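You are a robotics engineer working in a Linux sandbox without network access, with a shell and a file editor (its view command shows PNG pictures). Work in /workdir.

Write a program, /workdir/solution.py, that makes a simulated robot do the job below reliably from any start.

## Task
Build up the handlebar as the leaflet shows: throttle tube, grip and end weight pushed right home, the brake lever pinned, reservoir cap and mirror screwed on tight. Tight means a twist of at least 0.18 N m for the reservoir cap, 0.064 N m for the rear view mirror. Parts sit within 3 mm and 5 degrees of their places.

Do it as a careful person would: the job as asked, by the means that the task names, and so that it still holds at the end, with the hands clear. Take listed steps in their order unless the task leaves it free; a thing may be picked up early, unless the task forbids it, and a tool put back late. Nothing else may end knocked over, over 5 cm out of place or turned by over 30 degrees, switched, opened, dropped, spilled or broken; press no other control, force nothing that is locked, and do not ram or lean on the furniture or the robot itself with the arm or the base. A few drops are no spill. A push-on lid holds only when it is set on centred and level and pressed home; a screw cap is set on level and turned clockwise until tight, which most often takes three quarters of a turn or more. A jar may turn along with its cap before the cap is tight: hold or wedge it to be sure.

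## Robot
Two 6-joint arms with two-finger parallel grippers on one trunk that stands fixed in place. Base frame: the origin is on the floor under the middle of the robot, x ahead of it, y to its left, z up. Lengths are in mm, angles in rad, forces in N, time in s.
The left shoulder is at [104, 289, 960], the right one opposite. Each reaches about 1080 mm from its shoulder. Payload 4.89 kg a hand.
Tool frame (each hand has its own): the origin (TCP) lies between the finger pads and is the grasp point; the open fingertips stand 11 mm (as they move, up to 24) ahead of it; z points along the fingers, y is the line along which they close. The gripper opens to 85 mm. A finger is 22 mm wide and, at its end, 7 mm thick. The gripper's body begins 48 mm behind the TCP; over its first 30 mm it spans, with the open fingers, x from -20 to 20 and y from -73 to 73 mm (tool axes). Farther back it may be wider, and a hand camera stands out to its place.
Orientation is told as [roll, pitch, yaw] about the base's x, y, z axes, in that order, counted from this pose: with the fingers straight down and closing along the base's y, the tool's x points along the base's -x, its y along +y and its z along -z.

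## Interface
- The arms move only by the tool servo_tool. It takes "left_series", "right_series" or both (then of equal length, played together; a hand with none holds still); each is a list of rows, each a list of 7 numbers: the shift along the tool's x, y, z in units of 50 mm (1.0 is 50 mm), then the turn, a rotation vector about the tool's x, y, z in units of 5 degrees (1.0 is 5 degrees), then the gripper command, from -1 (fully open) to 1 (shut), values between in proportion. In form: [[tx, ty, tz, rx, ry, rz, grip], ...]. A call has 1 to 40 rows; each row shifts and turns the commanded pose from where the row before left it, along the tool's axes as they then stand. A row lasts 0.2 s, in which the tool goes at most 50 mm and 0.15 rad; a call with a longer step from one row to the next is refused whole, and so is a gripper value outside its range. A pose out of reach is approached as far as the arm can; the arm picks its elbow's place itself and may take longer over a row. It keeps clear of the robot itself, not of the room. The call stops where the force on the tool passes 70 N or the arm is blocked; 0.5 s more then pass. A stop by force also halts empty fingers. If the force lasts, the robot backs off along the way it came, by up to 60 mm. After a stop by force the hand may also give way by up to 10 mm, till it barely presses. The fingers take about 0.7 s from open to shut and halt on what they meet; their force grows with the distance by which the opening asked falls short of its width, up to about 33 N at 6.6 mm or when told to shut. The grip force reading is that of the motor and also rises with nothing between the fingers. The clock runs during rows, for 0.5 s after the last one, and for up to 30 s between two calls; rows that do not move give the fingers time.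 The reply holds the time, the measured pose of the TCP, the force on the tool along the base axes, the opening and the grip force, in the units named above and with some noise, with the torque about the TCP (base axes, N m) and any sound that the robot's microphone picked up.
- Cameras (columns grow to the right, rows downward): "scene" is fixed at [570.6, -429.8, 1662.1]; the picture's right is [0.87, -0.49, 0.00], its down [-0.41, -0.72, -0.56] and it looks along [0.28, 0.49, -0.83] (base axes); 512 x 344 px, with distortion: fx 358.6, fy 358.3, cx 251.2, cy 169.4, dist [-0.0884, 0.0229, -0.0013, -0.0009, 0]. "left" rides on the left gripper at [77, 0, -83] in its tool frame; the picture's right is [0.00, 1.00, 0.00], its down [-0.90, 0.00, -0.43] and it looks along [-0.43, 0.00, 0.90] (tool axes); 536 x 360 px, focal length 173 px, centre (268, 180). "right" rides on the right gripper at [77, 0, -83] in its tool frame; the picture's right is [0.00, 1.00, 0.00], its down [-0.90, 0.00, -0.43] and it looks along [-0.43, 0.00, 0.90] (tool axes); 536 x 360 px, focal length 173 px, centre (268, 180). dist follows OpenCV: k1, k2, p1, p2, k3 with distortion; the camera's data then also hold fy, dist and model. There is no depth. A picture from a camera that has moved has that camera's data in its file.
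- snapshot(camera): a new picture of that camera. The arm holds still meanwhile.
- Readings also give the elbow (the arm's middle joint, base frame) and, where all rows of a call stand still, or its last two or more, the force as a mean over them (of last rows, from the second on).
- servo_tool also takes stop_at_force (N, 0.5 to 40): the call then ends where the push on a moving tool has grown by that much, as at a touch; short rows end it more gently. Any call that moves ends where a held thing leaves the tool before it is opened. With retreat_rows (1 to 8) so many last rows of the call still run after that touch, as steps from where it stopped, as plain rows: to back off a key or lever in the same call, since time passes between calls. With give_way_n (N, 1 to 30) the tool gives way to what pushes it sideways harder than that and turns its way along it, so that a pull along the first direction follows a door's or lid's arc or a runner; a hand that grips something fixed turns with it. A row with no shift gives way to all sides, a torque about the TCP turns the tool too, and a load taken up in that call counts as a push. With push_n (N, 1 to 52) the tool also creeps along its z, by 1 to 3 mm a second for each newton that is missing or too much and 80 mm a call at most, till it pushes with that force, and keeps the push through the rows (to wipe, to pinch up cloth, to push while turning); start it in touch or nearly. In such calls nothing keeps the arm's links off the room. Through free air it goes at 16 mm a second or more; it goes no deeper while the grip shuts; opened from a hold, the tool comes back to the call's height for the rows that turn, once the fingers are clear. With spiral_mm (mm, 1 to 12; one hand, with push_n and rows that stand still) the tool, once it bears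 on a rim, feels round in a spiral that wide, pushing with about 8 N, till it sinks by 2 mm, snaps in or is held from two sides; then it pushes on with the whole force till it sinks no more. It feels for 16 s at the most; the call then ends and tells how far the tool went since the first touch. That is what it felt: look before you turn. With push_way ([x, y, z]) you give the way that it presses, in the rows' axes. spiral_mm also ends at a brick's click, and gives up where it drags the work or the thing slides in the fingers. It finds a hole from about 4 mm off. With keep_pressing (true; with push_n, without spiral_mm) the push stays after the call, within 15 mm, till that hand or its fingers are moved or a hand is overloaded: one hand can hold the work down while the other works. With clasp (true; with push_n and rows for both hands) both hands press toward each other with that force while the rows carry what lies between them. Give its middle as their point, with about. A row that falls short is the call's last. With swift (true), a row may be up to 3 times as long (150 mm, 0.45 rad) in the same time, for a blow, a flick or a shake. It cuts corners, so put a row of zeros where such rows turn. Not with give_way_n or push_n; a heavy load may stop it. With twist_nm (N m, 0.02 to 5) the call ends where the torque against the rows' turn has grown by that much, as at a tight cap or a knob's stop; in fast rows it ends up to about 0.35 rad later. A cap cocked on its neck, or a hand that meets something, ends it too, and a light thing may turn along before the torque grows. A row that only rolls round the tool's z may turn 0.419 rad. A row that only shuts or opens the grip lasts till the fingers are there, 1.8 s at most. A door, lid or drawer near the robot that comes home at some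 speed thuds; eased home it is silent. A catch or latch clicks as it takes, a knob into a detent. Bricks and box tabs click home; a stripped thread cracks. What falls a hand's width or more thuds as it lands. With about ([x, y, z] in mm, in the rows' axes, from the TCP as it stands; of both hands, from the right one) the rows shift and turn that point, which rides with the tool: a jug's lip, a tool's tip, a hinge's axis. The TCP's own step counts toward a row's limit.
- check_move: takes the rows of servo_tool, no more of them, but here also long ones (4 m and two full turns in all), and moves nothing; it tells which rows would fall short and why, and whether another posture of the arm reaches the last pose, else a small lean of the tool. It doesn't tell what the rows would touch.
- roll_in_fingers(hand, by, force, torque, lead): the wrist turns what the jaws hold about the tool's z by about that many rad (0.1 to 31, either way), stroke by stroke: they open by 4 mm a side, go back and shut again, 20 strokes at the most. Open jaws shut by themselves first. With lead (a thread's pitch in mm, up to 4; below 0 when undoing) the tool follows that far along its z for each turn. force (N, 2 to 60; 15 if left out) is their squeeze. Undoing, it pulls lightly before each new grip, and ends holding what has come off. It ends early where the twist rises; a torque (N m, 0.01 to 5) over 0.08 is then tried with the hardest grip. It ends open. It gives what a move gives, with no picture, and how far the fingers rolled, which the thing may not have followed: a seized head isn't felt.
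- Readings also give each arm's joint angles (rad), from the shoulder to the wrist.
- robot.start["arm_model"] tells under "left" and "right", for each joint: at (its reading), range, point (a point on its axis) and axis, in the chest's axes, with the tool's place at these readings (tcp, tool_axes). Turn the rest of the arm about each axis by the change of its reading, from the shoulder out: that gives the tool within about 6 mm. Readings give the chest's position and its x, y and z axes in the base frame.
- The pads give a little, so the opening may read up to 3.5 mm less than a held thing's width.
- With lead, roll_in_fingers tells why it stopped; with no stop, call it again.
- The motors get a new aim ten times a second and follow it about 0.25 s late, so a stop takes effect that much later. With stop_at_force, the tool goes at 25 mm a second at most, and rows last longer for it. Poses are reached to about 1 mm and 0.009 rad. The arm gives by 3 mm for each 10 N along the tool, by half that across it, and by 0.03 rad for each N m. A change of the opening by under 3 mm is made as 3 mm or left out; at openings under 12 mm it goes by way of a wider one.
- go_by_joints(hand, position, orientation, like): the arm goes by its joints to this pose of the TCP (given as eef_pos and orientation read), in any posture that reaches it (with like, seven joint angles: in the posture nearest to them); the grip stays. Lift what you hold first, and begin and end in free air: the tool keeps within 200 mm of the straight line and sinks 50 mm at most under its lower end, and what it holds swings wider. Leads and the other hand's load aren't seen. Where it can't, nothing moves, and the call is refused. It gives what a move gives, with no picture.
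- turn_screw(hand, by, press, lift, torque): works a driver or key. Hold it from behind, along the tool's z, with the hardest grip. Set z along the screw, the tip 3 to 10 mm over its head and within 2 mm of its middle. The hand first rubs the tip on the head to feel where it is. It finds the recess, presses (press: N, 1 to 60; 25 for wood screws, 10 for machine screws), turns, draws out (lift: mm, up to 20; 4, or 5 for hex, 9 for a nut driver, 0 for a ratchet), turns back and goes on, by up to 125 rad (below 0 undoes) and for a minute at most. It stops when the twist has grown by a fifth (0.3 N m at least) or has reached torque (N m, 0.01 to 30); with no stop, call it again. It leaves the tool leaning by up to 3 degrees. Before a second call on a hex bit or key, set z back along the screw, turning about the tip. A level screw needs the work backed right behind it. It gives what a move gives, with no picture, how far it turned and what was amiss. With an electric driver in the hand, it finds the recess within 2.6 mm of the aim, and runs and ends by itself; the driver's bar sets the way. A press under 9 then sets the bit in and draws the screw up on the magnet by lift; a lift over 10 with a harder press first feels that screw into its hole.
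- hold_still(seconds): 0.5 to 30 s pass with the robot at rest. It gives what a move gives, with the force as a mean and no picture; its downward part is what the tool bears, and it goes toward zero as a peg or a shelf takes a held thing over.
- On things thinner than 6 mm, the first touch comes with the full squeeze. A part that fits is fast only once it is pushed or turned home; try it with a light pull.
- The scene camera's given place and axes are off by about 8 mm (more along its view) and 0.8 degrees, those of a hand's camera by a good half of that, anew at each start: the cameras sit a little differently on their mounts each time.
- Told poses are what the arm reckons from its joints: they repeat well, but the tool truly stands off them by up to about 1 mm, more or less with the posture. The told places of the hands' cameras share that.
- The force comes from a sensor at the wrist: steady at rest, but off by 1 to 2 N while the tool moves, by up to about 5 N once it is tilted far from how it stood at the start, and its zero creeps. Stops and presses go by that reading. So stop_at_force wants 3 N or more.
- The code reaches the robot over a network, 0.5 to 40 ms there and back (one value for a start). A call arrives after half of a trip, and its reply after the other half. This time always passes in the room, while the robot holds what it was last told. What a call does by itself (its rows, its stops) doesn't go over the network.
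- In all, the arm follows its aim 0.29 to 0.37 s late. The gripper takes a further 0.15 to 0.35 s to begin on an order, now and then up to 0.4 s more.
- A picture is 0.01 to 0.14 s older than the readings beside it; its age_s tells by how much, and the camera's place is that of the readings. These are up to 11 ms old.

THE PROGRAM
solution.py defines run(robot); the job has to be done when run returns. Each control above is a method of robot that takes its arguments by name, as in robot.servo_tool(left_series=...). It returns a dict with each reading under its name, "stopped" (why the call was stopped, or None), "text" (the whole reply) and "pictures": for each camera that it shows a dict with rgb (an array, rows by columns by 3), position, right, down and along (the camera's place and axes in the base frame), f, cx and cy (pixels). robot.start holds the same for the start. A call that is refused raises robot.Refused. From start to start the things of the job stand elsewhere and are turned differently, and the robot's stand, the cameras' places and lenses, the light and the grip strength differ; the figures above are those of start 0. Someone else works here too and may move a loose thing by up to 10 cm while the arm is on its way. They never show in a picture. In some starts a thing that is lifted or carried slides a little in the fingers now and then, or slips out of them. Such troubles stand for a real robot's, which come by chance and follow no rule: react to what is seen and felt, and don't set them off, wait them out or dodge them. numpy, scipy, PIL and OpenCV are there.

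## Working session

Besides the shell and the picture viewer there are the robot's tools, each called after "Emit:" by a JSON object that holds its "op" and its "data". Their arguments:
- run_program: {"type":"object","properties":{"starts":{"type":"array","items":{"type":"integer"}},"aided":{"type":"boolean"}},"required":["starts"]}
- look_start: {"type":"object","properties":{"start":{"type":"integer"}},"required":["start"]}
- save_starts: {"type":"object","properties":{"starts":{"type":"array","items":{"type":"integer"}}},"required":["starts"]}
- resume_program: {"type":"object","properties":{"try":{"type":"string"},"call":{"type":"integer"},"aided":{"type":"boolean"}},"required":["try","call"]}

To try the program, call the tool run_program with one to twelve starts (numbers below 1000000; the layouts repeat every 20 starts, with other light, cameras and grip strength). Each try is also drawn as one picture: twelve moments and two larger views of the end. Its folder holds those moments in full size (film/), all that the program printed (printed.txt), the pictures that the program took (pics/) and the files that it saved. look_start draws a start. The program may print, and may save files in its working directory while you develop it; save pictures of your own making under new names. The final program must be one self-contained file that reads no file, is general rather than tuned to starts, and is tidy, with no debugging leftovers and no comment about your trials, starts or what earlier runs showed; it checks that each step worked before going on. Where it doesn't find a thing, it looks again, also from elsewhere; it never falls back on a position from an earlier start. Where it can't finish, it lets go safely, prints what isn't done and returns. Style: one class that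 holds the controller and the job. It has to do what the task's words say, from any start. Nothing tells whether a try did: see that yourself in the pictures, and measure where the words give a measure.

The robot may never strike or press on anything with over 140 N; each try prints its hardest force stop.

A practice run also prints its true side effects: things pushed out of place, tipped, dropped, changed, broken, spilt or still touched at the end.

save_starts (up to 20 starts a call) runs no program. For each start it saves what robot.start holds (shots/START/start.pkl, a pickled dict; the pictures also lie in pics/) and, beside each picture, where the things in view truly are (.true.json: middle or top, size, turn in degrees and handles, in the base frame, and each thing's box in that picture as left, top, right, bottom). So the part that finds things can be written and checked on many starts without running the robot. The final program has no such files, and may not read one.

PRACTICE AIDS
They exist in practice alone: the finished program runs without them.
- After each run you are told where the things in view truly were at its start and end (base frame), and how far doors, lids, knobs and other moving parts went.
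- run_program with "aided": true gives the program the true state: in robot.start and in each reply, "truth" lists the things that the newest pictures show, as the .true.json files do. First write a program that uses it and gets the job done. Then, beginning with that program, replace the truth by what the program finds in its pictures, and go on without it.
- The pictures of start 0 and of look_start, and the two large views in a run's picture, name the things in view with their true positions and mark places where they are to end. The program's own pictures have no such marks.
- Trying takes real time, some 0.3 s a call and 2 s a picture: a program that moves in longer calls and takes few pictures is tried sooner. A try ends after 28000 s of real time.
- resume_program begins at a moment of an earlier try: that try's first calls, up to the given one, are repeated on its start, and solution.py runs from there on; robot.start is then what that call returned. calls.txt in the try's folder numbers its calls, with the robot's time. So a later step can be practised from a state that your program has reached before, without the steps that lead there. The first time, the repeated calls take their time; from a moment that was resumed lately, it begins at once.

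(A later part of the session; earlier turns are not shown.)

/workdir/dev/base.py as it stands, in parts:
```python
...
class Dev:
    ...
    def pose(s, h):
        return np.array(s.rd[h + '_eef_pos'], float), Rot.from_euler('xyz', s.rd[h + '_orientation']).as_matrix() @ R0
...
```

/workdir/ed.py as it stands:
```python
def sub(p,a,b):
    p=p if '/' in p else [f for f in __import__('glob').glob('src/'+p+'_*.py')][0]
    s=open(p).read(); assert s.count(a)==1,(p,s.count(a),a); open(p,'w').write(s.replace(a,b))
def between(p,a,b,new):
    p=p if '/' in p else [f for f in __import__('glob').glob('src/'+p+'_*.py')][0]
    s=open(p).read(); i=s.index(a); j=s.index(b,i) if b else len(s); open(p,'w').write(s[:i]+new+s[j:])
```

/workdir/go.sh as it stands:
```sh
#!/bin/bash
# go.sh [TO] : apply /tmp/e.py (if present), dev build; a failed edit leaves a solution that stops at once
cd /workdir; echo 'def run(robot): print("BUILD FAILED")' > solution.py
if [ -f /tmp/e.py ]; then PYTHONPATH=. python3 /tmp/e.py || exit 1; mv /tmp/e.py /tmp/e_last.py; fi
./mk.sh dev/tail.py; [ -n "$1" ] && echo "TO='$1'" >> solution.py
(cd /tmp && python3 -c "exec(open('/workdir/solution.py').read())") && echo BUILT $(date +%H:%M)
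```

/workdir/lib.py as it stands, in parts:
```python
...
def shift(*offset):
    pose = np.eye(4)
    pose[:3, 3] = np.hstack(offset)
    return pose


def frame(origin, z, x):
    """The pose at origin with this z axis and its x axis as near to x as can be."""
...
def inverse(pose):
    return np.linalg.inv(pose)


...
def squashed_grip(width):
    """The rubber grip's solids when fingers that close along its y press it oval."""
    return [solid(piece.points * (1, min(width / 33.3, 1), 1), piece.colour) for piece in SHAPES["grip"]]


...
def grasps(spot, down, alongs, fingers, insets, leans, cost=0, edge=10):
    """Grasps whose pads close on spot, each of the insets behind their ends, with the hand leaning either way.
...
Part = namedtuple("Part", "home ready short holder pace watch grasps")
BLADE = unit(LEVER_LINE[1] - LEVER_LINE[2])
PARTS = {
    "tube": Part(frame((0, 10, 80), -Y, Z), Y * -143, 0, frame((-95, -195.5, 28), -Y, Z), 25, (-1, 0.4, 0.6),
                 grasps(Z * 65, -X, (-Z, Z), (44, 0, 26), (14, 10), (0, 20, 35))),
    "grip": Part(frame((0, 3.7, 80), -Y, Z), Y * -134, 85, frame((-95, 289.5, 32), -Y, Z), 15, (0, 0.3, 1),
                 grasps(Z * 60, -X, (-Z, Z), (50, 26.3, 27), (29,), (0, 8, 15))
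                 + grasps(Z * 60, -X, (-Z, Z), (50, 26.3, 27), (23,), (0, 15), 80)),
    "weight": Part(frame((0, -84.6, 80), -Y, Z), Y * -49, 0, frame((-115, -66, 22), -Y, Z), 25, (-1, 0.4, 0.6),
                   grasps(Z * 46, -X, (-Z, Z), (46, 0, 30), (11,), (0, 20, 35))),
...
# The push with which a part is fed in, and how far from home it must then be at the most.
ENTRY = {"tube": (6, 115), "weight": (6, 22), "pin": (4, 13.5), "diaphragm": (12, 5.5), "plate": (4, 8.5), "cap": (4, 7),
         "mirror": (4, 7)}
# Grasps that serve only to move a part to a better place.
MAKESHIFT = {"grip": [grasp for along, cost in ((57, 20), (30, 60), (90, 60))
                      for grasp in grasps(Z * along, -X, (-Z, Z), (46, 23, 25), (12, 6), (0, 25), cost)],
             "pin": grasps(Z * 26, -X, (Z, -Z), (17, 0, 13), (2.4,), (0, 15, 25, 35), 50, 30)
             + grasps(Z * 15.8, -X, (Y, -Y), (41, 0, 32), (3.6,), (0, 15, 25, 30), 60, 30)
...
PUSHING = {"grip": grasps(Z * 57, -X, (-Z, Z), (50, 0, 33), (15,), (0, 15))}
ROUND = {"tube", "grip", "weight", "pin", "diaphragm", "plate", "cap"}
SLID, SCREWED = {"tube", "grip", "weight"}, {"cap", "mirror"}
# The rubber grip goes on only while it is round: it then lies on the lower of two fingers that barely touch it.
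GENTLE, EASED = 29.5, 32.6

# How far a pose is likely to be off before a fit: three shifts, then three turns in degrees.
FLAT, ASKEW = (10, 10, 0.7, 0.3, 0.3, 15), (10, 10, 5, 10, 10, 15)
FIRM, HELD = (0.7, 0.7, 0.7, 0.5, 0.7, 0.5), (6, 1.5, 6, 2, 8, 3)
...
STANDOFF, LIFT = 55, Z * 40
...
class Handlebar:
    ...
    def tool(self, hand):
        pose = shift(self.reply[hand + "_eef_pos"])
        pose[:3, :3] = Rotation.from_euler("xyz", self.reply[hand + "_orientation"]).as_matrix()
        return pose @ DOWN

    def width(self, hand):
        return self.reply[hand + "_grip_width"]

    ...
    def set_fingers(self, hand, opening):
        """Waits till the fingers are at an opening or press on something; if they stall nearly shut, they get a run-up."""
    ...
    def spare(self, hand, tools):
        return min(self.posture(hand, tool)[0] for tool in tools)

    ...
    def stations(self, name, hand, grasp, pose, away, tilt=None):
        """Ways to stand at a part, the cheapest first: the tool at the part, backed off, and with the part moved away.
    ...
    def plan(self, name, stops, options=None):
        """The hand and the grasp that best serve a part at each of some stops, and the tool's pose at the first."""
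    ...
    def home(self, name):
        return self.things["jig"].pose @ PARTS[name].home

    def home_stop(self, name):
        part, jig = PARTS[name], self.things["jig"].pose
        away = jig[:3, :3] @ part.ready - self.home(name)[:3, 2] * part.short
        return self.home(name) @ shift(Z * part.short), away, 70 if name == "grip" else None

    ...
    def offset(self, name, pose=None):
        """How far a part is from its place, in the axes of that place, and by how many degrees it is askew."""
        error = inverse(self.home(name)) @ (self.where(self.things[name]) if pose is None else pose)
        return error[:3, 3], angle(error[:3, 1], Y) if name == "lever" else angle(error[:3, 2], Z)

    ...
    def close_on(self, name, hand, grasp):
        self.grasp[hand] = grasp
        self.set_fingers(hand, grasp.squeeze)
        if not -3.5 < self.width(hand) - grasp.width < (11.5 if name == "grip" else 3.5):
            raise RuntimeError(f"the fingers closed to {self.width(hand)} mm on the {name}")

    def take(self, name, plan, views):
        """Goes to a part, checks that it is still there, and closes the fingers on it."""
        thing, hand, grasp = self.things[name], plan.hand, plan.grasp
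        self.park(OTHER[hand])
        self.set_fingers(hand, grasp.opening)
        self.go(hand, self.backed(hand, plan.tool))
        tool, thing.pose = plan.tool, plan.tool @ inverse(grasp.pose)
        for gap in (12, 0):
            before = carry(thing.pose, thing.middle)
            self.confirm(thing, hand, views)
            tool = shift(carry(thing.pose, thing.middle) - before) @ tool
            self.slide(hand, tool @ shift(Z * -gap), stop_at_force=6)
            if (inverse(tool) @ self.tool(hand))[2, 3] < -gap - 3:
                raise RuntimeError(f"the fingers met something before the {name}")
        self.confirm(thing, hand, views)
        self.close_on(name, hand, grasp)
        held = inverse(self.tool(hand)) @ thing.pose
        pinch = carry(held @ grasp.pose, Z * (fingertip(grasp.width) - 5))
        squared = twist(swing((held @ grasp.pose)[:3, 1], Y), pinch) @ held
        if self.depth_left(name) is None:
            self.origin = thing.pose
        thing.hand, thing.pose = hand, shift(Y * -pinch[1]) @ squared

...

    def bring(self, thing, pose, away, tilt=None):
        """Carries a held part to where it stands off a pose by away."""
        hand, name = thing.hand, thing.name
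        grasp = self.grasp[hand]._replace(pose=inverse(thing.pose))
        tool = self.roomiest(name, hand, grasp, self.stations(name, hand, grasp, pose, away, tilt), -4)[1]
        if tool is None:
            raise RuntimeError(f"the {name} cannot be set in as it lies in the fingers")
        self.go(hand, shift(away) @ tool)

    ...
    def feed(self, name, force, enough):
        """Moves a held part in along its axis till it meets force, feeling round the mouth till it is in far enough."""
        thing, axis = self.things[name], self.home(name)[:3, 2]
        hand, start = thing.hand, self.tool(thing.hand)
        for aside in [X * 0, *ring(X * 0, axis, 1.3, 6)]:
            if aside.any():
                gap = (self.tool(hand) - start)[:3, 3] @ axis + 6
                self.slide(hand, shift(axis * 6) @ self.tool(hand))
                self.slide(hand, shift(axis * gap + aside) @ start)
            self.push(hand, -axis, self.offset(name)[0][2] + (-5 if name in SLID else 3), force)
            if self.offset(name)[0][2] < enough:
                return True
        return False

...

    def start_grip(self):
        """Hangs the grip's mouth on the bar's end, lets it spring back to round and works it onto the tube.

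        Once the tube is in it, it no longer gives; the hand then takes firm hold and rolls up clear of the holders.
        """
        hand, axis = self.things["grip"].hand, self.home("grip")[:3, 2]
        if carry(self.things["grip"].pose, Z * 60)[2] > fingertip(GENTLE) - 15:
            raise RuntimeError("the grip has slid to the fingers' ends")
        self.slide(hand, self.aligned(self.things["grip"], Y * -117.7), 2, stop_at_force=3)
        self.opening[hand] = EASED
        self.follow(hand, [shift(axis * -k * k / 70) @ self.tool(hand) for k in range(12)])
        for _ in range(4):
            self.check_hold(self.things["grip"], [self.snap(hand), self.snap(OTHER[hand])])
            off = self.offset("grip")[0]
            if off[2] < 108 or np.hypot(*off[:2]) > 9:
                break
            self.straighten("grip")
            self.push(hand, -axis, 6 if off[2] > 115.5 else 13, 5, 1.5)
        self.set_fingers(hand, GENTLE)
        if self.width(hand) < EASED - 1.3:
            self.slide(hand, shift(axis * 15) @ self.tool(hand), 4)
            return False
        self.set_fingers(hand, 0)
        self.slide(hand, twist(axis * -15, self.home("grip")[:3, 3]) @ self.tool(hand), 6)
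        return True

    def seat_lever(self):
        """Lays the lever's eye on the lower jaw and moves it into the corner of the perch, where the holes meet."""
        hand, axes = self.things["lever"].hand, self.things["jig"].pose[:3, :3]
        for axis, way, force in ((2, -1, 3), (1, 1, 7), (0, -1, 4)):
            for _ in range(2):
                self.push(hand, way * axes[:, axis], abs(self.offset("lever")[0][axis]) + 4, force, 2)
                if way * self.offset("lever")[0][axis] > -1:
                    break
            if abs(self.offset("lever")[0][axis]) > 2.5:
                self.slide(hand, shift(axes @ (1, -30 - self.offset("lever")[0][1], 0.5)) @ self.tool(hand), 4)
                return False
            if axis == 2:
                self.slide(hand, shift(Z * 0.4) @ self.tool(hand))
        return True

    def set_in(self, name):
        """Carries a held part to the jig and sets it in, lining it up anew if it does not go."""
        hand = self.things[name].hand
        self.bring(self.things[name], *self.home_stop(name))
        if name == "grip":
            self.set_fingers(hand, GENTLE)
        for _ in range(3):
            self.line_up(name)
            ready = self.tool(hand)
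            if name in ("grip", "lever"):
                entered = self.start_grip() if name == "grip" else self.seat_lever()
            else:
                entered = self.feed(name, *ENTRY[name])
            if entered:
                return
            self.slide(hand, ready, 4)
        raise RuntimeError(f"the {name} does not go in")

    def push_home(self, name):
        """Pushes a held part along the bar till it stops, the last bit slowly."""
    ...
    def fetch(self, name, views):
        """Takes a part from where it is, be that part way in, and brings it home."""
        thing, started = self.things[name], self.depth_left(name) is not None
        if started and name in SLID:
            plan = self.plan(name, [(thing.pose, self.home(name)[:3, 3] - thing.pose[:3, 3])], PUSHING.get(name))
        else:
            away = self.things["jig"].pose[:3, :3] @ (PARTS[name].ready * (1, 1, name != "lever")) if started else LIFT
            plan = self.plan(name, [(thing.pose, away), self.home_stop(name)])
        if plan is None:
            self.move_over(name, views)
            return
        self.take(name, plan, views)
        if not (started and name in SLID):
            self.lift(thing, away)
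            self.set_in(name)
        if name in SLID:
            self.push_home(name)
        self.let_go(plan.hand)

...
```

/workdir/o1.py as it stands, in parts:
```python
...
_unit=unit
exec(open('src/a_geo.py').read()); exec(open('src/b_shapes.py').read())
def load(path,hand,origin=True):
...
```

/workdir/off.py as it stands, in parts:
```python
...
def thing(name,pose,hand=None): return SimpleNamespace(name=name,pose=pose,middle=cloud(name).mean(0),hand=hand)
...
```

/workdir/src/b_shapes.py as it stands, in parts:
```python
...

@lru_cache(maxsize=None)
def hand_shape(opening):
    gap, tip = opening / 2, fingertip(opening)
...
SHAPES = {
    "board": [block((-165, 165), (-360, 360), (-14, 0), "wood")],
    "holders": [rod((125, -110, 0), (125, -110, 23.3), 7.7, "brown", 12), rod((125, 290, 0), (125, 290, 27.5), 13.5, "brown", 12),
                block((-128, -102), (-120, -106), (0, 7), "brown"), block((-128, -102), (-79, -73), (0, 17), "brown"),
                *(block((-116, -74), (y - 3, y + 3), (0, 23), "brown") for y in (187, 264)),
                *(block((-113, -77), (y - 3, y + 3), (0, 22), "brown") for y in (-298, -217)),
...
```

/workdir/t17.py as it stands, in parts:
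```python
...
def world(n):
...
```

View /workdir/v/a.png

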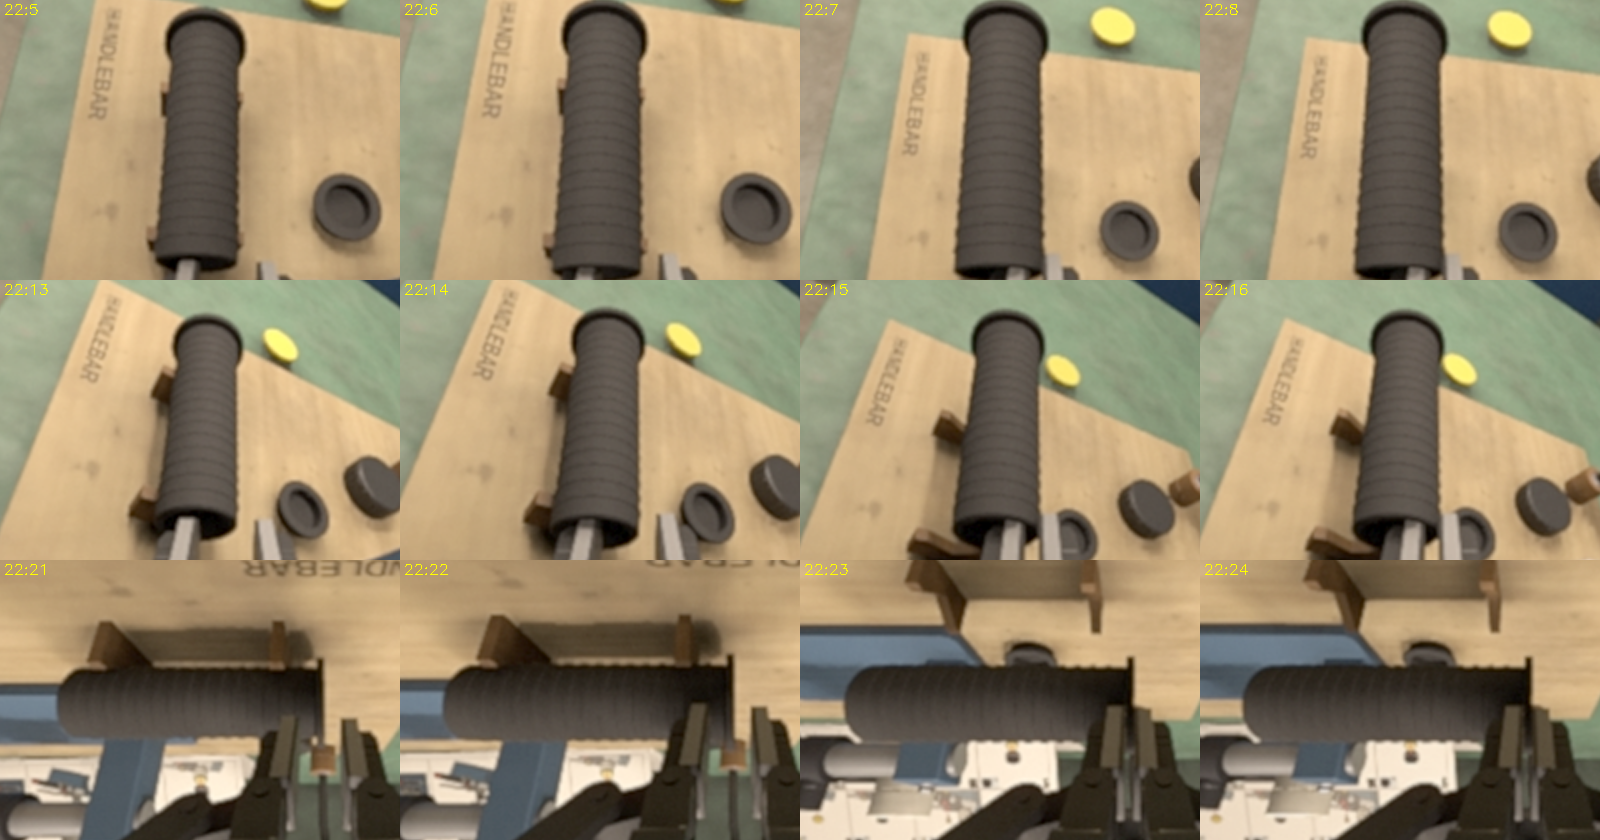

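```bash
cd /workdir && cat src/e_vision.py; cat t17.py; cat ed.py; cat off.py
```

```text
    # ---- Pictures

    def snap(self, hand):
        """A view: the hand camera's picture, with the arms as they stand."""
        rgb = self.robot.snapshot(camera=hand)["pictures"][hand]["rgb"].astype(np.float32)
        tools = {side: self.tool(side) for side in HANDS}
        arms = [(tools[hand], hand_shape(round(self.width(hand)))[:-3])]
        arms += self.arm(OTHER[hand], tools[OTHER[hand]], self.width(OTHER[hand]))
        return SimpleNamespace(rgb=rgb, camera=hand, tools=tools, arms=arms, pose=tools[hand], middle=np.zeros(3),
                               hand=None, maps=None)

    def eye(self, view):
        return view.pose @ self.mounts[view.camera].pose

    def project(self, view, points):
        """The pixels of points, their depths, and which of them lie in the picture."""
        local = carry(inverse(self.eye(view)), points)
        depth = np.maximum(local[..., 2], 1)
        centre = np.array([self.lens["cx"], self.lens["cy"]]) - 0.5
        pixels = local[..., :2] / depth[..., None] * self.lens["f"] + centre
        return pixels, depth, (depth > 15) & (np.abs(pixels - centre) < centre - 4).all(-1)

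    def scenery(self, view, ignore=()):
        return view.arms + [(self.where(thing, view), SHAPES[name]) for name, thing in self.things.items()
                            if name not in ignore]

    def colours(self, view):
        """A view's colour maps, for which the board in it tells the exposure and the colour cast."""
        if view.maps is None:
            spots = carry(self.things["board"].pose, np.mgrid[-150:151:12, -348:349:12, :1].reshape(3, -1).T)
            pixels, _, shown = self.project(view, spots)
            shown &= ~hidden(self.eye(view)[:3, 3], spots, self.scenery(view))
            if shown.sum() > 30:
                self.wood[view.camera] = np.median(sample(view.rgb, pixels[shown]), 0)
            view.maps = colour_maps(view.rgb, self.wood[view.camera])
        return view.maps

    # ---- Fitting shapes to pictures

    def outline(self, thing, view):
        """The visible points of a thing's outline, their outward normals and their colours."""
        pose, eye = self.where(thing, view), self.eye(view)[:3, 3]
        shape = squashed_grip(self.width(thing.hand)) if thing.name == "grip" and thing.hand else SHAPES[thing.name]
        if thing.name == "jig":
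            shape = shape + [piece for name in sorted(self.done & SLID) for piece in mounted(name)]
        pieces = [piece for piece in shape if piece.colour]
        rims = [silhouette(piece, carry(inverse(pose), eye), 0.012) for piece in pieces]
        points = carry(pose, np.vstack([rim[0] for rim in rims]))
        normals = np.vstack([rim[1] for rim in rims]) @ pose[:3, :3].T
        colours = np.repeat([piece.colour for piece in pieces], [len(rim[0]) for rim in rims])
        _, depth, shown = self.project(view, points)
        beside = points + normals * depth[:, None] * 0.008
        scenery = self.scenery(view, [thing.name]) + [(pose, shape)]
        shown[shown] = ~hidden(eye, beside[shown], scenery, colours[shown])
        return points[shown], normals[shown], colours[shown]

    def edges(self, view, points, normals, colours, span):
        """Seeks the edges across outline points, up to span pixels off.

        Gives their offsets in pixels, how plain they are from 0 to 1, and the pixels that a millimetre makes.
        """
        pixels, depth, _ = self.project(view, points)
        across = (normals @ self.eye(view)[:3, :3])[:, :2]
        scale = self.lens["f"] / depth / np.linalg.norm(across, axis=1)
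        across /= np.linalg.norm(across, axis=1)[:, None]
        offsets = np.arange(-span - 3, span + 3.1, 0.5)
        lines = pixels[:, None] + across[:, None] * offsets[:, None]
        beside = across[:, None, ::-1] * (0.8, -0.8)
        profile = np.mean([sample(view.rgb, lines + beside * side) for side in (-1, 0, 1)], 0)
        match = np.zeros(lines.shape[:2])
        for colour in set(colours):
            match[colours == colour] = sample(self.colours(view)[colour], lines[colours == colour])
        match = gaussian_filter1d(match, 1.5, 1)
        steep = np.linalg.norm(gaussian_filter1d(np.log(profile + 20), 1.5, 1, order=1), axis=2)
        peak = (steep[:, 6:-6] >= steep[:, 5:-7]) & (steep[:, 6:-6] >= steep[:, 7:-5])
        plain = peak * np.minimum(steep[:, 6:-6] / 0.05, 1) * (0.1 + 0.9 * match[:, 2:-10]) * (1 - 0.7 * match[:, 10:-2])
        best = (plain * steep[:, 6:-6] ** 0.25 * np.exp(-0.5 * (offsets[6:-6] / span) ** 2)).argmax(1)
        rows = np.arange(len(points))
        window = profile[rows[:, None], best[:, None] + np.arange(2, 11)]
        rise = np.maximum(np.diff(np.einsum("nsc,nc->ns", window, window[:, -1] - window[:, 0])), 0) ** 2
        fine = rise @ np.arange(-1.75, 2, 0.5) / (rise.sum(1) + 1e-9)
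        return offsets[best + 6] + fine, plain[rows, best], scale

    def fit(self, views, loose, spans=(6, 4, 2, 2)):
        """Moves things, camera mounts and views till the outlines lie on the pictures' edges.

        loose lists them, each with how far it is likely to be off: three shifts and three turns, along the axes
        of its hand if it rides on one. Each thing gets a score for each view, from 0 to 1, and the count of its
        outline's points in that view.
        """
        slot = {id(item): slice(6 * index, 6 * index + 6) for index, (item, _) in enumerate(loose)}
        stiffness = 1 / np.concatenate([slack for _, slack in loose]) ** 2
        moved = np.zeros(len(stiffness))
        things = [item for item, _ in loose if hasattr(item, "name")]
        for span in spans:
            slopes, offsets, weights = [np.zeros((0, len(moved)))], [[]], [[]]
            for thing in things:
                thing.scores, thing.counts = np.zeros((2, len(views)))
            for (index, view), thing in product(enumerate(views), things):
                points, normals, colours = self.outline(thing, view)
                if not len(points):
                    continue
                offset, plain, scale = self.edges(view, points, normals, colours, span)
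                thing.scores[index], thing.counts[index] = np.mean(plain * np.exp(-offset ** 2 / 2)), len(points)
                slope = np.zeros((len(points), len(moved)))
                for item, sign in ((thing, 1), (self.mounts[view.camera], -1), (view, -1)):
                    if id(item) in slot:
                        axes = view.tools[item.hand][:3, :3] if item.hand else np.eye(3)
                        levers = np.cross(points - carry(self.where(item, view), item.middle), normals)
                        slope[:, slot[id(item)]] = np.hstack([normals @ axes, np.radians(levers @ axes)]) * sign
                slopes.append(slope * scale[:, None])
                offsets.append(offset)
                weights.append(plain)
            slopes, offsets, weights = np.vstack(slopes), np.concatenate(offsets), np.concatenate(weights)
            step = np.zeros(len(moved))
            for tolerance in np.geomspace(span, span / 4, 5):
                weighted = slopes.T * weights / (1 + ((offsets - slopes @ step) / tolerance) ** 2)
                step = np.linalg.solve(weighted @ slopes + np.diag(stiffness), weighted @ offsets - stiffness * moved)
            moved += step
            for item, _ in loose:
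                change = step[slot[id(item)]]
                item.pose = shift(change[:3]) @ twist(change[3:], carry(item.pose, item.middle)) @ item.pose

    @staticmethod
    def score(thing):
        return (thing.scores @ thing.counts) / (thing.counts.sum() + 10)

    def viewpoint(self, hand, points, toward, gap=170, side=None):
        """Takes a view of points from gap mm off, as near to the direction toward as reach, room and sight allow."""
        target, obstacles = points.mean(0), self.obstacles(hand)
        blinds = [(pose, shape) for pose, shape in obstacles if gap_to(pose, shape, target) > 0]
        side = self.tool(hand)[:3, 0] if side is None else side
        ways = [unit(toward), Z, *(way for lean in np.radians((20, 35, 50, 65, 75))
                                   for way in ring(Z * np.cos(lean), Z, np.sin(lean), 12))]
        rolls = {roll: twist(Z * roll) @ twist(Y * 8) @ shift(-CAMERA[:3, 3]) for roll in range(-180, 180, 30)}
        choices = []
        for way in ways:
            cost = angle(way, toward) + 150 * hidden(target + way * gap, points, blinds).mean()
            for far in (1, 1.4, 1.9):
                eye = frame(target + way * gap * far, -way, side + 1e-3)
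                choices += [(cost + 60 * far + abs(roll) / 4, eye @ tool) for roll, tool in rolls.items()]
        tools = (tool for _, tool in sorted(choices, key=lambda choice: choice[0]) if tool[2, 2] < -0.15
                 and self.spare(hand, [tool]) > 10 and self.clearance(hand, [tool], self.width(hand), obstacles) >= 25)
        for tool in islice(tools, 6):
            way = self.route(hand, tool)
            if way:
                self.go(hand, tool, way)
                return self.snap(hand)
        raise RuntimeError(f"the {hand} hand finds no place to look from")

    # ---- Finding things

    def sight_map(self, view, scenery, colour=None):
        """For every second pixel of a view, how far it sees."""
        rows, columns = np.mgrid[:view.rgb.shape[0]:2, :view.rgb.shape[1]:2] + 0.5
        ways = np.stack([columns - self.lens["cx"], rows - self.lens["cy"], np.full(rows.shape, self.lens["f"])], -1)
        eye = self.eye(view)
        ways = (ways / np.linalg.norm(ways, axis=-1, keepdims=True)).reshape(-1, 3) @ eye[:3, :3].T
        return cv2.erode(sight(eye[:3, 3], ways, scenery, colour).reshape(rows.shape).astype(np.float32), None)

    def gather(self, points, layers):
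        """The sum of what some views' maps show at points, and the number of the views that see them."""
        total, count = np.zeros((2, *points.shape[:-1]))
        for view, image, sights in layers:
            pixels, _, shown = self.project(view, points)
            shown &= sample(sights, pixels / 2) > np.linalg.norm(points - self.eye(view)[:3, 3], axis=-1) - 10
            total += shown * sample(image, pixels)
            count += shown
        return total, count

    def find_board(self, views):
        """The pose where an oblong of the board's size stands out most in red against what lies round it."""
        layers = [(view, np.log((view.rgb[..., 0] + 20) / (view.rgb[..., 1] + 20)), self.sight_map(view, view.arms))
                  for view in views]
        grid = np.mgrid[-700:701:10, -900:901:10, :1].transpose(1, 2, 3, 0)[:, :, 0]
        found = []
        for height, yaw in product(range(660, 870, 15), range(-45, 46, 5)):
            plane = shift(750, 0, height) @ twist(Z * yaw)
            inner, outer = (cv2.boxFilter(np.dstack(self.gather(carry(plane, grid), layers)), -1, size, normalize=False)
                            for size in ((71, 33), (79, 41)))
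            rim = outer - inner
            level = outer[..., 0] / (outer[..., 1] + 1)
            contrast = (inner[..., 0] - level * inner[..., 1]) / np.sqrt(inner[..., 1] + rim[..., 1] + 500)
            found.append((contrast.max(), plane @ shift(grid.reshape(-1, 3)[contrast.argmax()])))
        return max(found, key=lambda entry_: entry_[0])[1]

    def find_leaflet(self, views):
        """Guesses at the leaflet behind the board: where its face would be white just inside its border, and not outside."""
        layers = [(view, self.colours(view)["white"], self.sight_map(view, self.scenery(view, ["bench"]))) for view in views]
        rise, along = np.mgrid[-25:295:10, -700:701:10]
        face = np.dstack([96 * (rise / 265 - 1), along, rise])
        found = []
        for x, yaw in product(range(260, 480, 10), range(-27, 28, 3)):
            pose = self.things["board"].pose @ shift(x, 0, BENCH) @ twist(Z * yaw)
            total, count = self.gather(carry(pose, face), layers)
            outer, whole, inner = (np.convolve((total - 0.35 * count)[cut:len(rise) - cut].sum(0), np.ones(49 - 2 * cut), "same")
                                   for cut in (0, 3, 6))
            contrast = 2 * whole - outer - inner
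            found.append((contrast.max(), pose @ shift(Y * along[0, contrast.argmax()])))
        found.sort(key=lambda entry_: -entry_[0])
        return [placed("leaflet", pose, (20, 20, 1, 0.3, 0.3, 5)) for _, pose in found[:4]]

    def search(self, name, views, centre, extent, spacing):
        """Guesses at how a thing rests within extent of centre, by the colours in some views."""
        board = self.things["board"].pose
        anchor, marks = landmarks(name)
        rests = [shift(Z * (level - lowest(name, turn))) @ turn for turn, level, _, _ in RESTS[name]]
        x, y, _ = carry(inverse(board), centre)
        low = np.array([max(x - extent[0], BENCH_EDGE), y - extent[1], BENCH + 1])
        high = np.array([x + extent[0], y + extent[1], max(carry(rest, cloud(name))[:, 2].max() for rest in rests) + 10])
        grid = np.stack(np.meshgrid(*map(np.arange, low, high, [spacing] * 3), indexing="ij"), -1)
        volumes = {}
        for colour in marks:
            layers = [(view, self.colours(view)[colour], self.sight_map(view, self.scenery(view, [name]), colour))
                      for view in views]
            total, seen = self.gather(carry(board, grid), layers)
            volumes[colour] = (total + 0.1) / (seen + 0.5)

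        def evidence(points, colour):
            cells = np.moveaxis(((points - low) / spacing + 0.5).astype(int), -1, 0)
            return volumes[colour].flat[np.ravel_multi_index(cells, grid.shape[:3], mode="clip")]

        guesses = []
        for rest, (_, _, yaws, slack) in zip(rests, RESTS[name]):
            spots = grid[:, :, 0].reshape(-1, 3) * (1, 1, 0) + Z * carry(rest, anchor)[2]
            spots = spots[np.argsort(-evidence(spots, SHAPES[name][0].colour))[:800]]
            poses = [twist(Z * yaw) @ shift(-carry(rest, anchor)) @ rest for yaw in np.arange(yaws) * 360 / yaws]
            chances = np.array([sum(evidence(spots[:, None] + carry(pose, rows[:, :3]), colour) @ rows[:, 3]
                                    for colour, rows in marks.items()) for pose in poses])
            for _ in range(3):
                yaw, spot = np.unravel_index(chances.argmax(), chances.shape)
                guesses.append((chances.max(), placed(name, board @ shift(spots[spot]) @ poses[yaw], slack)))
                alike = np.cos((np.arange(yaws) - yaw) * 2 * np.pi / yaws) > 0.7
                chances[np.ix_(alike, np.linalg.norm(spots - spots[spot], axis=1) < 20)] = 0
        best = max(chance for chance, _ in guesses)
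        return [thing for chance, thing in guesses if chance > max(0.6 * best, 0.1)]

    def borne(self, thing):
        """Whether a thing would lie on something, neither hanging in the air nor sunk into the board or the bench."""
        points = carry(thing.pose, cloud(thing.name))
        gaps = {name: gap_to(self.where(other), SHAPES[name], points) for name, other in self.things.items()
                if name != thing.name}
        return min(gaps.values()) < 2.5 and min(gaps["board"], gaps["bench"]) > -2.5

    def settle(self, guesses, views, span, least=FOUND):
        """Takes the guess at a thing's pose that best fits some views, and tells whether any is good enough.

        A guess is favoured where something bears the thing, and more where that settles its tilt.
        """
        def merit(thing):
            return self.score(thing) + 0.06 * (thing.slack[3] <= 1) + 0.12 * (thing.hand is None and self.borne(thing))

        for spans, keep in (((span, 3), 4), ((2, 2), 1)):
            for thing in guesses:
                self.fit(views, [(thing, thing.slack)], spans)
            guesses = sorted(guesses, key=merit, reverse=True)[:keep]
        if guesses and self.score(guesses[0]) >= least:
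            self.things[guesses[0].name] = guesses[0]
            return True
        return False
exec(open('off.py').read())
def world(n):
    T={}
    for c in ['scene','left','right']:
        for t in json.load(open(f'shots/{n}/pics/000_{c}.true.json'))['things']:
            if t['name'] in NAMES: T[NAMES[t['name']]]=t
    h=Handlebar(Fake(n)); B=shift(804,Y0.get(n,-30),754)
    for name in ("board", "bench", "holders", "jig"): h.things[name]=placed(name,B)
    for name,p in PARTS.items():
        if p.holder is not None: h.things[name]=placed(name,B@p.holder)
        elif name in T:
            t=T[name]; c=np.array(t['centre']); rel=c-B[:3,3]
            if name=='pin': R=twist(Z*t['yaw'])@twist(Y*90) if t['tilt'] else np.eye(4)
            else: R=twist((-Y if rel[0]<-160 else -X)*t['tilt'])
            th=placed(name,R); th.pose=shift(c-centre(th))@R; h.things[name]=th
            if t['tilt'] in (0,90): th.pose[2,3]+=(754 if c[2]>757 or (name=='pin' and t['tilt'] and c[2]>755) else 740)-lowest(name,th.pose)
    t=T.get('leaflet'); h.things['leaflet']=placed('leaflet',shift(t['centre'][:2],740)@twist(Z*(t['yaw']+90)) if t else B@shift(338,48,-14))
    return h,B
if __name__=='__main__':
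  for n in map(int,sys.argv[1:]):
    h,B=world(n); out=[]
    for name in PARTS:
        if name not in h.things: continue
        t0=time.time(); th=h.things[name]; p=h.plan(name,[(th.pose,LIFT),h.home_stop(name)]); tag=''
        if not p:
            tag='RELAY '
            for pose in islice(h.resting_places(name),10):
                p=h.plan(name,[(th.pose,LIFT),(pose,LIFT)],PARTS[name].grasps+MAKESHIFT.get(name,[]))
                if p: break
        out.append(f"{name[:4]} {tag}"+(f"{p.hand[0]}{angle(p.tool[:3,2],-Z):.0f}w{p.grasp.width}" if p else 'NONE')+(f" {time.time()-t0:.0f}s" if time.time()-t0>2 else ''))
        th.pose=h.home(name)
    print(n,' | '.join(out),flush=True)
def sub(p,a,b):
    p=p if '/' in p else [f for f in __import__('glob').glob('src/'+p+'_*.py')][0]
    s=open(p).read(); assert s.count(a)==1,(p,s.count(a),a); open(p,'w').write(s.replace(a,b))
def between(p,a,b,new):
    p=p if '/' in p else [f for f in __import__('glob').glob('src/'+p+'_*.py')][0]
    s=open(p).read(); i=s.index(a); j=s.index(b,i) if b else len(s); open(p,'w').write(s[:i]+new+s[j:])
import os; os.environ['OMP_NUM_THREADS']='1'; os.environ['OPENBLAS_NUM_THREADS']='1'
import glob,pickle,time,json,sys
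open('lib.py','w').write(''.join(open(f).read() for f in sorted(glob.glob('src/[a-y]_*.py'))))
exec(compile(open('lib.py').read(),'lib.py','exec'))
np.set_printoptions(precision=2,suppress=True,linewidth=170)
Y0={2:-130,7:-130,11:-130,18:-130,19:-130,1:-80,16:-80,0:70,17:170}
class Fake:
    """kinematics only"""
    class Refused(Exception): pass
    def __init__(s,n):
        s.start=pickle.load(open(f'shots/{n%20}/start.pkl','rb')); s.r={k:v for k,v in s.start.items() if k!='pictures'}; s.calls=0; s.rows=0
    def servo_tool(s,**k):
        for h in HANDS:
            rows=k.get(h+'_series')
            if not rows: continue
            T=shift(s.r[h+'_eef_pos']); T[:3,:3]=Rotation.from_euler('xyz',s.r[h+'_orientation']).as_matrix(); T=T@DOWN
            for r in rows:
                assert np.linalg.norm(r[:3])<=1.0001 and np.linalg.norm(r[3:6])*5<=(24 if np.linalg.norm(r[3:5])<1e-6 else 8.59),r
                T=T@shift(np.array(r[:3])*50)@twist(np.array(r[3:6])*5); s.r[h+'_grip_width']=(1-r[6])/2*85; s.rows+=1
            s.r[h+'_eef_pos']=T[:3,3]; s.r[h+'_orientation']=Rotation.from_matrix((T@inverse(DOWN))[:3,:3]).as_euler('xyz')
        s.calls+=1; return dict(s.r)
    def snapshot(s,camera): return {'pictures':{camera:{'rgb':s.rgb}}}
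def mkview(h,path):
    d=pickle.load(open(path,'rb')); h.reply.update(d['reply']); h.robot.rgb=d['rgb']; v=Handlebar.snap(h,d['camera']); v.d=d; return v
def thing(name,pose,hand=None): return SimpleNamespace(name=name,pose=pose,middle=cloud(name).mean(0),hand=hand)
def tile(ims, cols, out='v/a.png'):
    H = max(i.shape[0] for i in ims); W = max(i.shape[1] for i in ims)
    ims = [np.pad(i, ((0, H - i.shape[0]), (0, W - i.shape[1]), (0, 0))) for i in ims]
    while len(ims) % cols: ims.append(np.zeros_like(ims[0]))
    cv2.imwrite(out, np.vstack([np.hstack(ims[i:i + cols]) for i in range(0, len(ims), cols)]))
def draw(h,v,things,sc=2,at=None,size=(160,120),gain=.7,span=2):
    im=cv2.resize(np.clip(255*(v.rgb[:,:,::-1]/255)**gain,0,255).astype(np.uint8),None,fx=sc,fy=sc,interpolation=cv2.INTER_CUBIC)
    for t in things:
        P,N,C=h.outline(t,v)
        if not len(P): continue
        o,pl,_=h.edges(v,P,N,C,span); u=h.project(v,P)[0]
        for a,b,c in zip(u,o,pl):
            x,y=((a+.5)*sc-.5).round().astype(int); col=(255,0,255) if c<.25 else (0,255,0) if abs(b)<.6 else (0,0,255) if b>0 else (255,160,0)
            im[y:y+1+(sc>3),x:x+1+(sc>3)]=col
    if at is not None:
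        u=h.project(v,np.array(at,float))[0]; w,hh=size; x=int(np.clip(u[0]-w/2,0,536-w)); y=int(np.clip(u[1]-hh/2,0,360-hh)); im=im[y*sc:(y+hh)*sc,x*sc:(x+w)*sc]
    return im
NAMES={'throttle tube':'tube','rubber grip':'grip','bar end weight':'weight','brake lever':'lever','pivot pin':'pin','rubber diaphragm':'diaphragm','diaphragm plate':'plate','reservoir cap':'cap','rear view mirror':'mirror','handlebar leaflet':'leaflet','handlebar':'jig','handlebar board':'board'}
def truths(views):
    T={}
    for v in views:
        for t in v.d['reply'].get('truth') or []:
            if t['name'] in NAMES: T[NAMES[t['name']]]=t
    return T
def centre(t,pose=None):
    P=np.vstack([p.points for p in SHAPES[t.name]]); return carry(t.pose if pose is None else pose,(P.min(0)+P.max(0))/2)
def residuals(h,t,v,R,span=2):
    P,N,C=h.outline(t,v)
    if not len(P): return
    o,pl,sc=h.edges(v,P,N,C,span); W=h.where(t,v); L=carry(inverse(W),P); n=N@W[:3,:3]
    k=np.array([abs(distance(p,L))+(C!=p.colour)*9 for p in SHAPES[t.name]]).argmin(0)
    for i in set(k): 
        m=(k==i)&(pl>.3); R.setdefault((t.name,i),[]).append(np.c_[o,sc,n,L][m])
def regress(R,round_=ROUND):
    for key in sorted(R):
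        D=np.vstack(R[key]); o,sc,n=D[:,0],D[:,1],D[:,2:5]
        if len(o)<20: continue
        if key[0] in round_: A=np.c_[np.hypot(n[:,0],n[:,1]),np.maximum(-n[:,2],0)*-1,np.maximum(n[:,2],0)]; lab='r,z0,z1'
        else: A=np.stack([np.minimum(n,0),np.maximum(n,0)],-1).reshape(-1,6); lab='x0,x1,y0,y1,z0,z1'
        A=A*sc[:,None]; x=np.zeros(A.shape[1])
        for _ in range(8):
            w=1/(1+((o-A@x)/.4)**2); x=np.linalg.solve(A.T*w@A+np.eye(len(x))*3,A.T*w@o)
        p=SHAPES[key[0]][key[1]]; print(key,len(o),np.c_[p.points.min(0),p.points.max(0)].ravel().round(1).tolist(),lab,x.round(1),'mad',np.median(abs(o)).round(2),np.median(abs(o-A@x)).round(2))
```

```bash
cd /workdir && cp -r src /tmp/src_before_wall && cat > /tmp/e.py <<'EOF'
from ed import *
between('b', '@lru_cache(maxsize=None)\ndef squashed_grip', '@lru_cache(maxsize=None)\ndef mounted', '') if 'squashed_grip' in open('src/b_shapes.py').read() else between('c', '@lru_cache(maxsize=None)\ndef squashed_grip', '@lru_cache(maxsize=None)\ndef mounted', '')
sub('e', '''        shape = squashed_grip(self.width(thing.hand)) if thing.name == "grip" and thing.hand else SHAPES[thing.name]
''', '''        shape = SHAPES[thing.name]
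''')
between('c', '    "grip": Part(', '    "weight": Part(', '''    "grip": Part(frame((0, 3.7, 80), -Y, Z), Y * -134, 40, frame((-95, 289.5, 32), -Y, Z), 25, (-1, 0.4, 0.6), BY_THE_WALL),
''')
sub('c', '''PARTS = {
''', '''# A squeezed rubber grip does not go on, so it is taken by the wall of its rear end, with the camera looking along it.
BY_THE_WALL = [grasp for grasp in grasps((0, 13.2, 118.3), -Z, (X, -X), (22, 0, 7), (6,), (32, 45, 55), edge=6)
               if grasp.pose[2, 0] < 0]
PARTS = {
''')
sub('c', '''ENTRY = {"tube": (6, 115), ''', '''ENTRY = {"tube": (6, 115), "grip": (6, 105), ''')
between('c', 'MAKESHIFT = {"grip"', '             "pin": grasps(Z * 26, -X, (Z, -Z), (17', '''MAKESHIFT = {"grip": grasps((19.3, 0, 2), -X, (Y, -Y), (16, 0, 4), (2,), (0,), 20),
''')
between('c', '# The rubber grip goes on only while', '\n# How far a pose is likely', '')
sub('f', '''        return self.home(name) @ shift(Z * part.short), away, 70 if name == "grip" else None''', '''        return self.home(name) @ shift(Z * part.short), away''')
sub('g', '''        if not -3.5 < self.width(hand) - grasp.width < (11.5 if name == "grip" else 3.5):''', '''        if abs(self.width(hand) - grasp.width) > 3.5:''')
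sub('g', '''        self.close_on(name, hand, grasp)
        held = inverse(self.tool(hand)) @ thing.pose
''', '''        self.close_on(name, hand, grasp)
        if name in ROUND:
            thing.pose = frame(thing.pose[:3, 3], thing.pose[:3, 2], (tool @ inverse(grasp.pose))[:3, 0])
        held = inverse(self.tool(hand)) @ thing.pose
''')
sub('g', '''    def bring(self, thing, pose, away, tilt=None):''', '''    def bring(self, thing, pose, away):''')
sub('g', '''self.stations(name, hand, grasp, pose, away, tilt), -4)''', '''self.stations(name, hand, grasp, pose, away), -4)''')
sub('g', '''self.offset(name)[0][2] + (-5 if name in SLID else 3), force)''', '''self.offset(name)[0][2] + (-5 - PARTS[name].short if name in SLID else 3), force)''')
between('g', '    def start_grip(self):', '    def seat_lever', '')
sub('g', '''        if name == "grip":
            self.set_fingers(hand, GENTLE)
''', '')
sub('g', '''            if name in ("grip", "lever"):
                entered = self.start_grip() if name == "grip" else self.seat_lever()
            else:
                entered = self.feed(name, *ENTRY[name])
            if entered:
''', '''            if self.seat_lever() if name == "lever" else self.feed(name, *ENTRY[name]):
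''')
sub('g', '''        if name in SLID:
            self.push_home(name)''', '''        if name in SLID and (started or not PARTS[name].short):
            self.push_home(name)''')
EOF
./go.sh weight && grep -n "GENTLE\|EASED\|squashed" src/* ; timeout 550 python3 t17.py 0 1 2 3 17 7
```

```text
BUILT 03:54
0 tube r0w26 2s | grip r35w7 | weig l0w30 | leve r30w11 | pin r35w13 | diap l0w11 4s | plat l0w38 | cap l0w50 | mirr l0w16
1 tube r0w26 | grip r35w7 | weig r0w30 | leve r0w11 | diap l37w11 3s | plat l12w38 3s | cap l12w50 | mirr l20w16
2 tube r0w26 | grip r35w7 | weig r0w30 | leve r0w11 | pin r20w13 | diap r0w11 7s | plat l12w38 | cap l12w50 | mirr l30w16
3 tube r0w26 | grip r35w7 | weig r0w30 | leve r15w11 | diap l56w11 4s | plat l0w38 | cap l0w50 | mirr l10w16
17 tube l0w26 | grip r35w7 | weig l0w30 | leve l30w11 | pin RELAY r38w13 11s | diap l0w11 6s | plat l0w38 | cap l0w50 | mirr l0w16
7 tube r0w26 | grip r35w7 | weig r0w30 | leve r0w11 | pin RELAY r5w32 14s | diap RELAY l48w11 9s | plat l12w38 | cap l12w50 | mirr l30w16
```

```bash
cd /workdir && cat > /tmp/e.py <<'EOF'
from ed import *
sub('c', '(6,), (32, 45, 55), edge=6)', '(6,), (32, 45), edge=6)')
EOF
./go.sh weight && cat > t37.py <<'EOF'
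exec(open('t17.py').read().split("if __name__")[0])
for n in map(int,sys.argv[1:]):
    h,B=world(n); h.things['tube'].pose=h.home('tube'); th=h.things['grip']
    p=h.plan('grip',[(th.pose,LIFT),h.home_stop('grip')]); print(n,p and (p.hand,p.tool[:3,2],h.spare(p.hand,[p.tool])))
    th.pose=h.home('grip')@shift(Z*45); p=h.plan('grip',[(th.pose,h.home('grip')[:3,3]-th.pose[:3,3])],PUSHING['grip']); print('   push',p and (p.hand,p.tool[:3,2]))
EOF
timeout 300 python3 t37.py 0 1 2 3 17
```

```text
BUILT 03:55
0 ('right', array([ 0.  ,  0.71, -0.71]), np.float64(119.32359085311646))
   push ('left', array([ 0.,  0., -1.]))
1 ('right', array([ 0.  ,  0.71, -0.71]), np.float64(130.24686572357024))
   push ('right', array([ 0.,  0., -1.]))
2 ('right', array([ 0.  ,  0.71, -0.71]), np.float64(126.80657789572732))
   push ('right', array([ 0.,  0., -1.]))
3 ('right', array([ 0.  ,  0.71, -0.71]), np.float64(134.22322315423088))
   push ('right', array([ 0.,  0., -1.]))
17 ('right', array([ 0.  ,  0.71, -0.71]), np.float64(51.358943632655496))
   push ('left', array([ 0.,  0., -1.]))
```

Emit:
{"op": "run_program", "data": {"starts": [17,22,3], "aided": true}}

```text
start 17: the program ran to its end; ended at 273 s after 126 calls; force stops 0; side effects: none; picture: runs/063_start17/film.png
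truly, at the start (base frame, mm): throttle tube middle [709.0, -87.0, 782.0], turned -39.0 degrees; rubber grip middle [709.0, 401.0, 786.0], turned -119.0 degrees; bar end weight middle [689.0, 74.0, 776.0], turned -93.0 degrees; brake lever middle [911.0, -65.0, 770.0], turned -90.0 degrees; pivot pin middle [962.0, 12.0, 760.0], turned 13.0 degrees; rubber diaphragm middle [858.0, 494.0, 760.0], turned -73.0 degrees; diaphragm plate middle [932.0, 330.0, 759.0], turned 178.0 degrees; reservoir cap middle [842.0, 380.0, 763.0], turned 90.0 degrees; rear view mirror middle [929.0, 465.0, 835.0], turned -90.0 degrees; handlebar middle [819.0, 196.0, 812.0], turned -90.0 degrees
truly, at the end (base frame, mm): throttle tube middle [804.0, 118.0, 833.0], turned 9.0 degrees; rubber grip middle [804.0, 115.0, 833.0], turned 0.0 degrees; bar end weight middle [689.0, 74.0, 776.0], turned -94.0 degrees; brake lever middle [911.0, -65.0, 770.0], turned -90.0 degrees; pivot pin middle [960.0, 12.0, 761.0], turned 13.0 degrees; rubber diaphragm middle [858.0, 494.0, 760.0], turned -73.0 degrees; diaphragm plate middle [932.0, 330.0, 759.0], turned 178.0 degrees; reservoir cap middle [842.0, 380.0, 763.0], turned 90.0 degrees; rear view mirror middle [929.0, 465.0, 835.0], turned -90.0 degrees
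Stopped: dev stop. Not done: weight, lever, pin, diaphragm, plate, cap, mirror.

start 22: the program ran to its end; ended at 274 s after 125 calls; force stops 0; side effects: none; picture: runs/063_start22/film.png
truly, at the start (base frame, mm): throttle tube middle [709.0, -387.0, 782.0], turned -38.0 degrees; rubber grip middle [709.0, 101.0, 786.0], turned -120.0 degrees; bar end weight middle [689.0, -226.0, 776.0], turned -92.0 degrees; brake lever middle [911.0, -365.0, 770.0], turned -90.0 degrees; pivot pin middle [972.0, -292.0, 756.0], turned -57.0 degrees; rubber diaphragm middle [792.0, 83.0, 760.0], turned 144.0 degrees; diaphragm plate middle [802.0, 273.0, 745.0], turned -21.0 degrees; reservoir cap middle [870.0, 125.0, 763.0], turned -131.0 degrees; rear view mirror middle [929.0, 165.0, 835.0], turned -90.0 degrees; handlebar middle [819.0, -104.0, 812.0], turned -90.0 degrees
truly, at the end (base frame, mm): throttle tube middle [804.0, -182.0, 833.0], turned 89.0 degrees; rubber grip middle [804.0, -185.0, 833.0], turned 0.0 degrees; bar end weight middle [689.0, -226.0, 776.0], turned -94.0 degrees; brake lever middle [911.0, -365.0, 770.0], turned -90.0 degrees; pivot pin middle [972.0, -292.0, 756.0], turned -57.0 degrees; rubber diaphragm middle [792.0, 83.0, 760.0], turned 144.0 degrees; diaphragm plate middle [802.0, 273.0, 745.0], turned -21.0 degrees; reservoir cap middle [870.0, 125.0, 763.0], turned -131.0 degrees; rear view mirror middle [929.0, 165.0, 835.0], turned -90.0 degrees
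Stopped: dev stop. Not done: weight, lever, pin, diaphragm, plate, cap, mirror.

start 3: the program ran to its end; ended at 271 s after 124 calls; force stops 0; side effects: none; picture: runs/063_start3/film.png
truly, at the start (base frame, mm): throttle tube middle [709.0, -288.0, 782.0], turned -33.0 degrees; rubber grip middle [709.0, 200.0, 786.0], turned -122.0 degrees; bar end weight middle [689.0, -126.0, 776.0], turned -92.0 degrees; brake lever middle [911.0, -265.0, 770.0], turned -90.0 degrees; rubber diaphragm middle [633.0, 224.0, 756.0], turned -3.0 degrees; diaphragm plate middle [812.0, 353.0, 745.0], turned 56.0 degrees; reservoir cap middle [835.0, 207.0, 763.0], turned 39.0 degrees; rear view mirror middle [929.0, 265.0, 835.0], turned -90.0 degrees; handlebar middle [819.0, -4.0, 812.0], turned -90.0 degrees
truly, at the end (base frame, mm): throttle tube middle [804.0, -83.0, 833.0], turned 3.0 degrees; rubber grip middle [804.0, -86.0, 833.0], turned 179.0 degrees; bar end weight middle [689.0, -126.0, 776.0], turned -94.0 degrees; brake lever middle [911.0, -265.0, 770.0], turned -90.0 degrees; rubber diaphragm middle [633.0, 224.0, 756.0], turned -3.0 degrees; diaphragm plate middle [812.0, 353.0, 745.0], turned 56.0 degrees; reservoir cap middle [835.0, 207.0, 763.0], turned 39.0 degrees; rear view mirror middle [929.0, 265.0, 835.0], turned -90.0 degrees
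Stopped: dev stop. Not done: weight, lever, pin, diaphragm, plate, cap, mirror.
```

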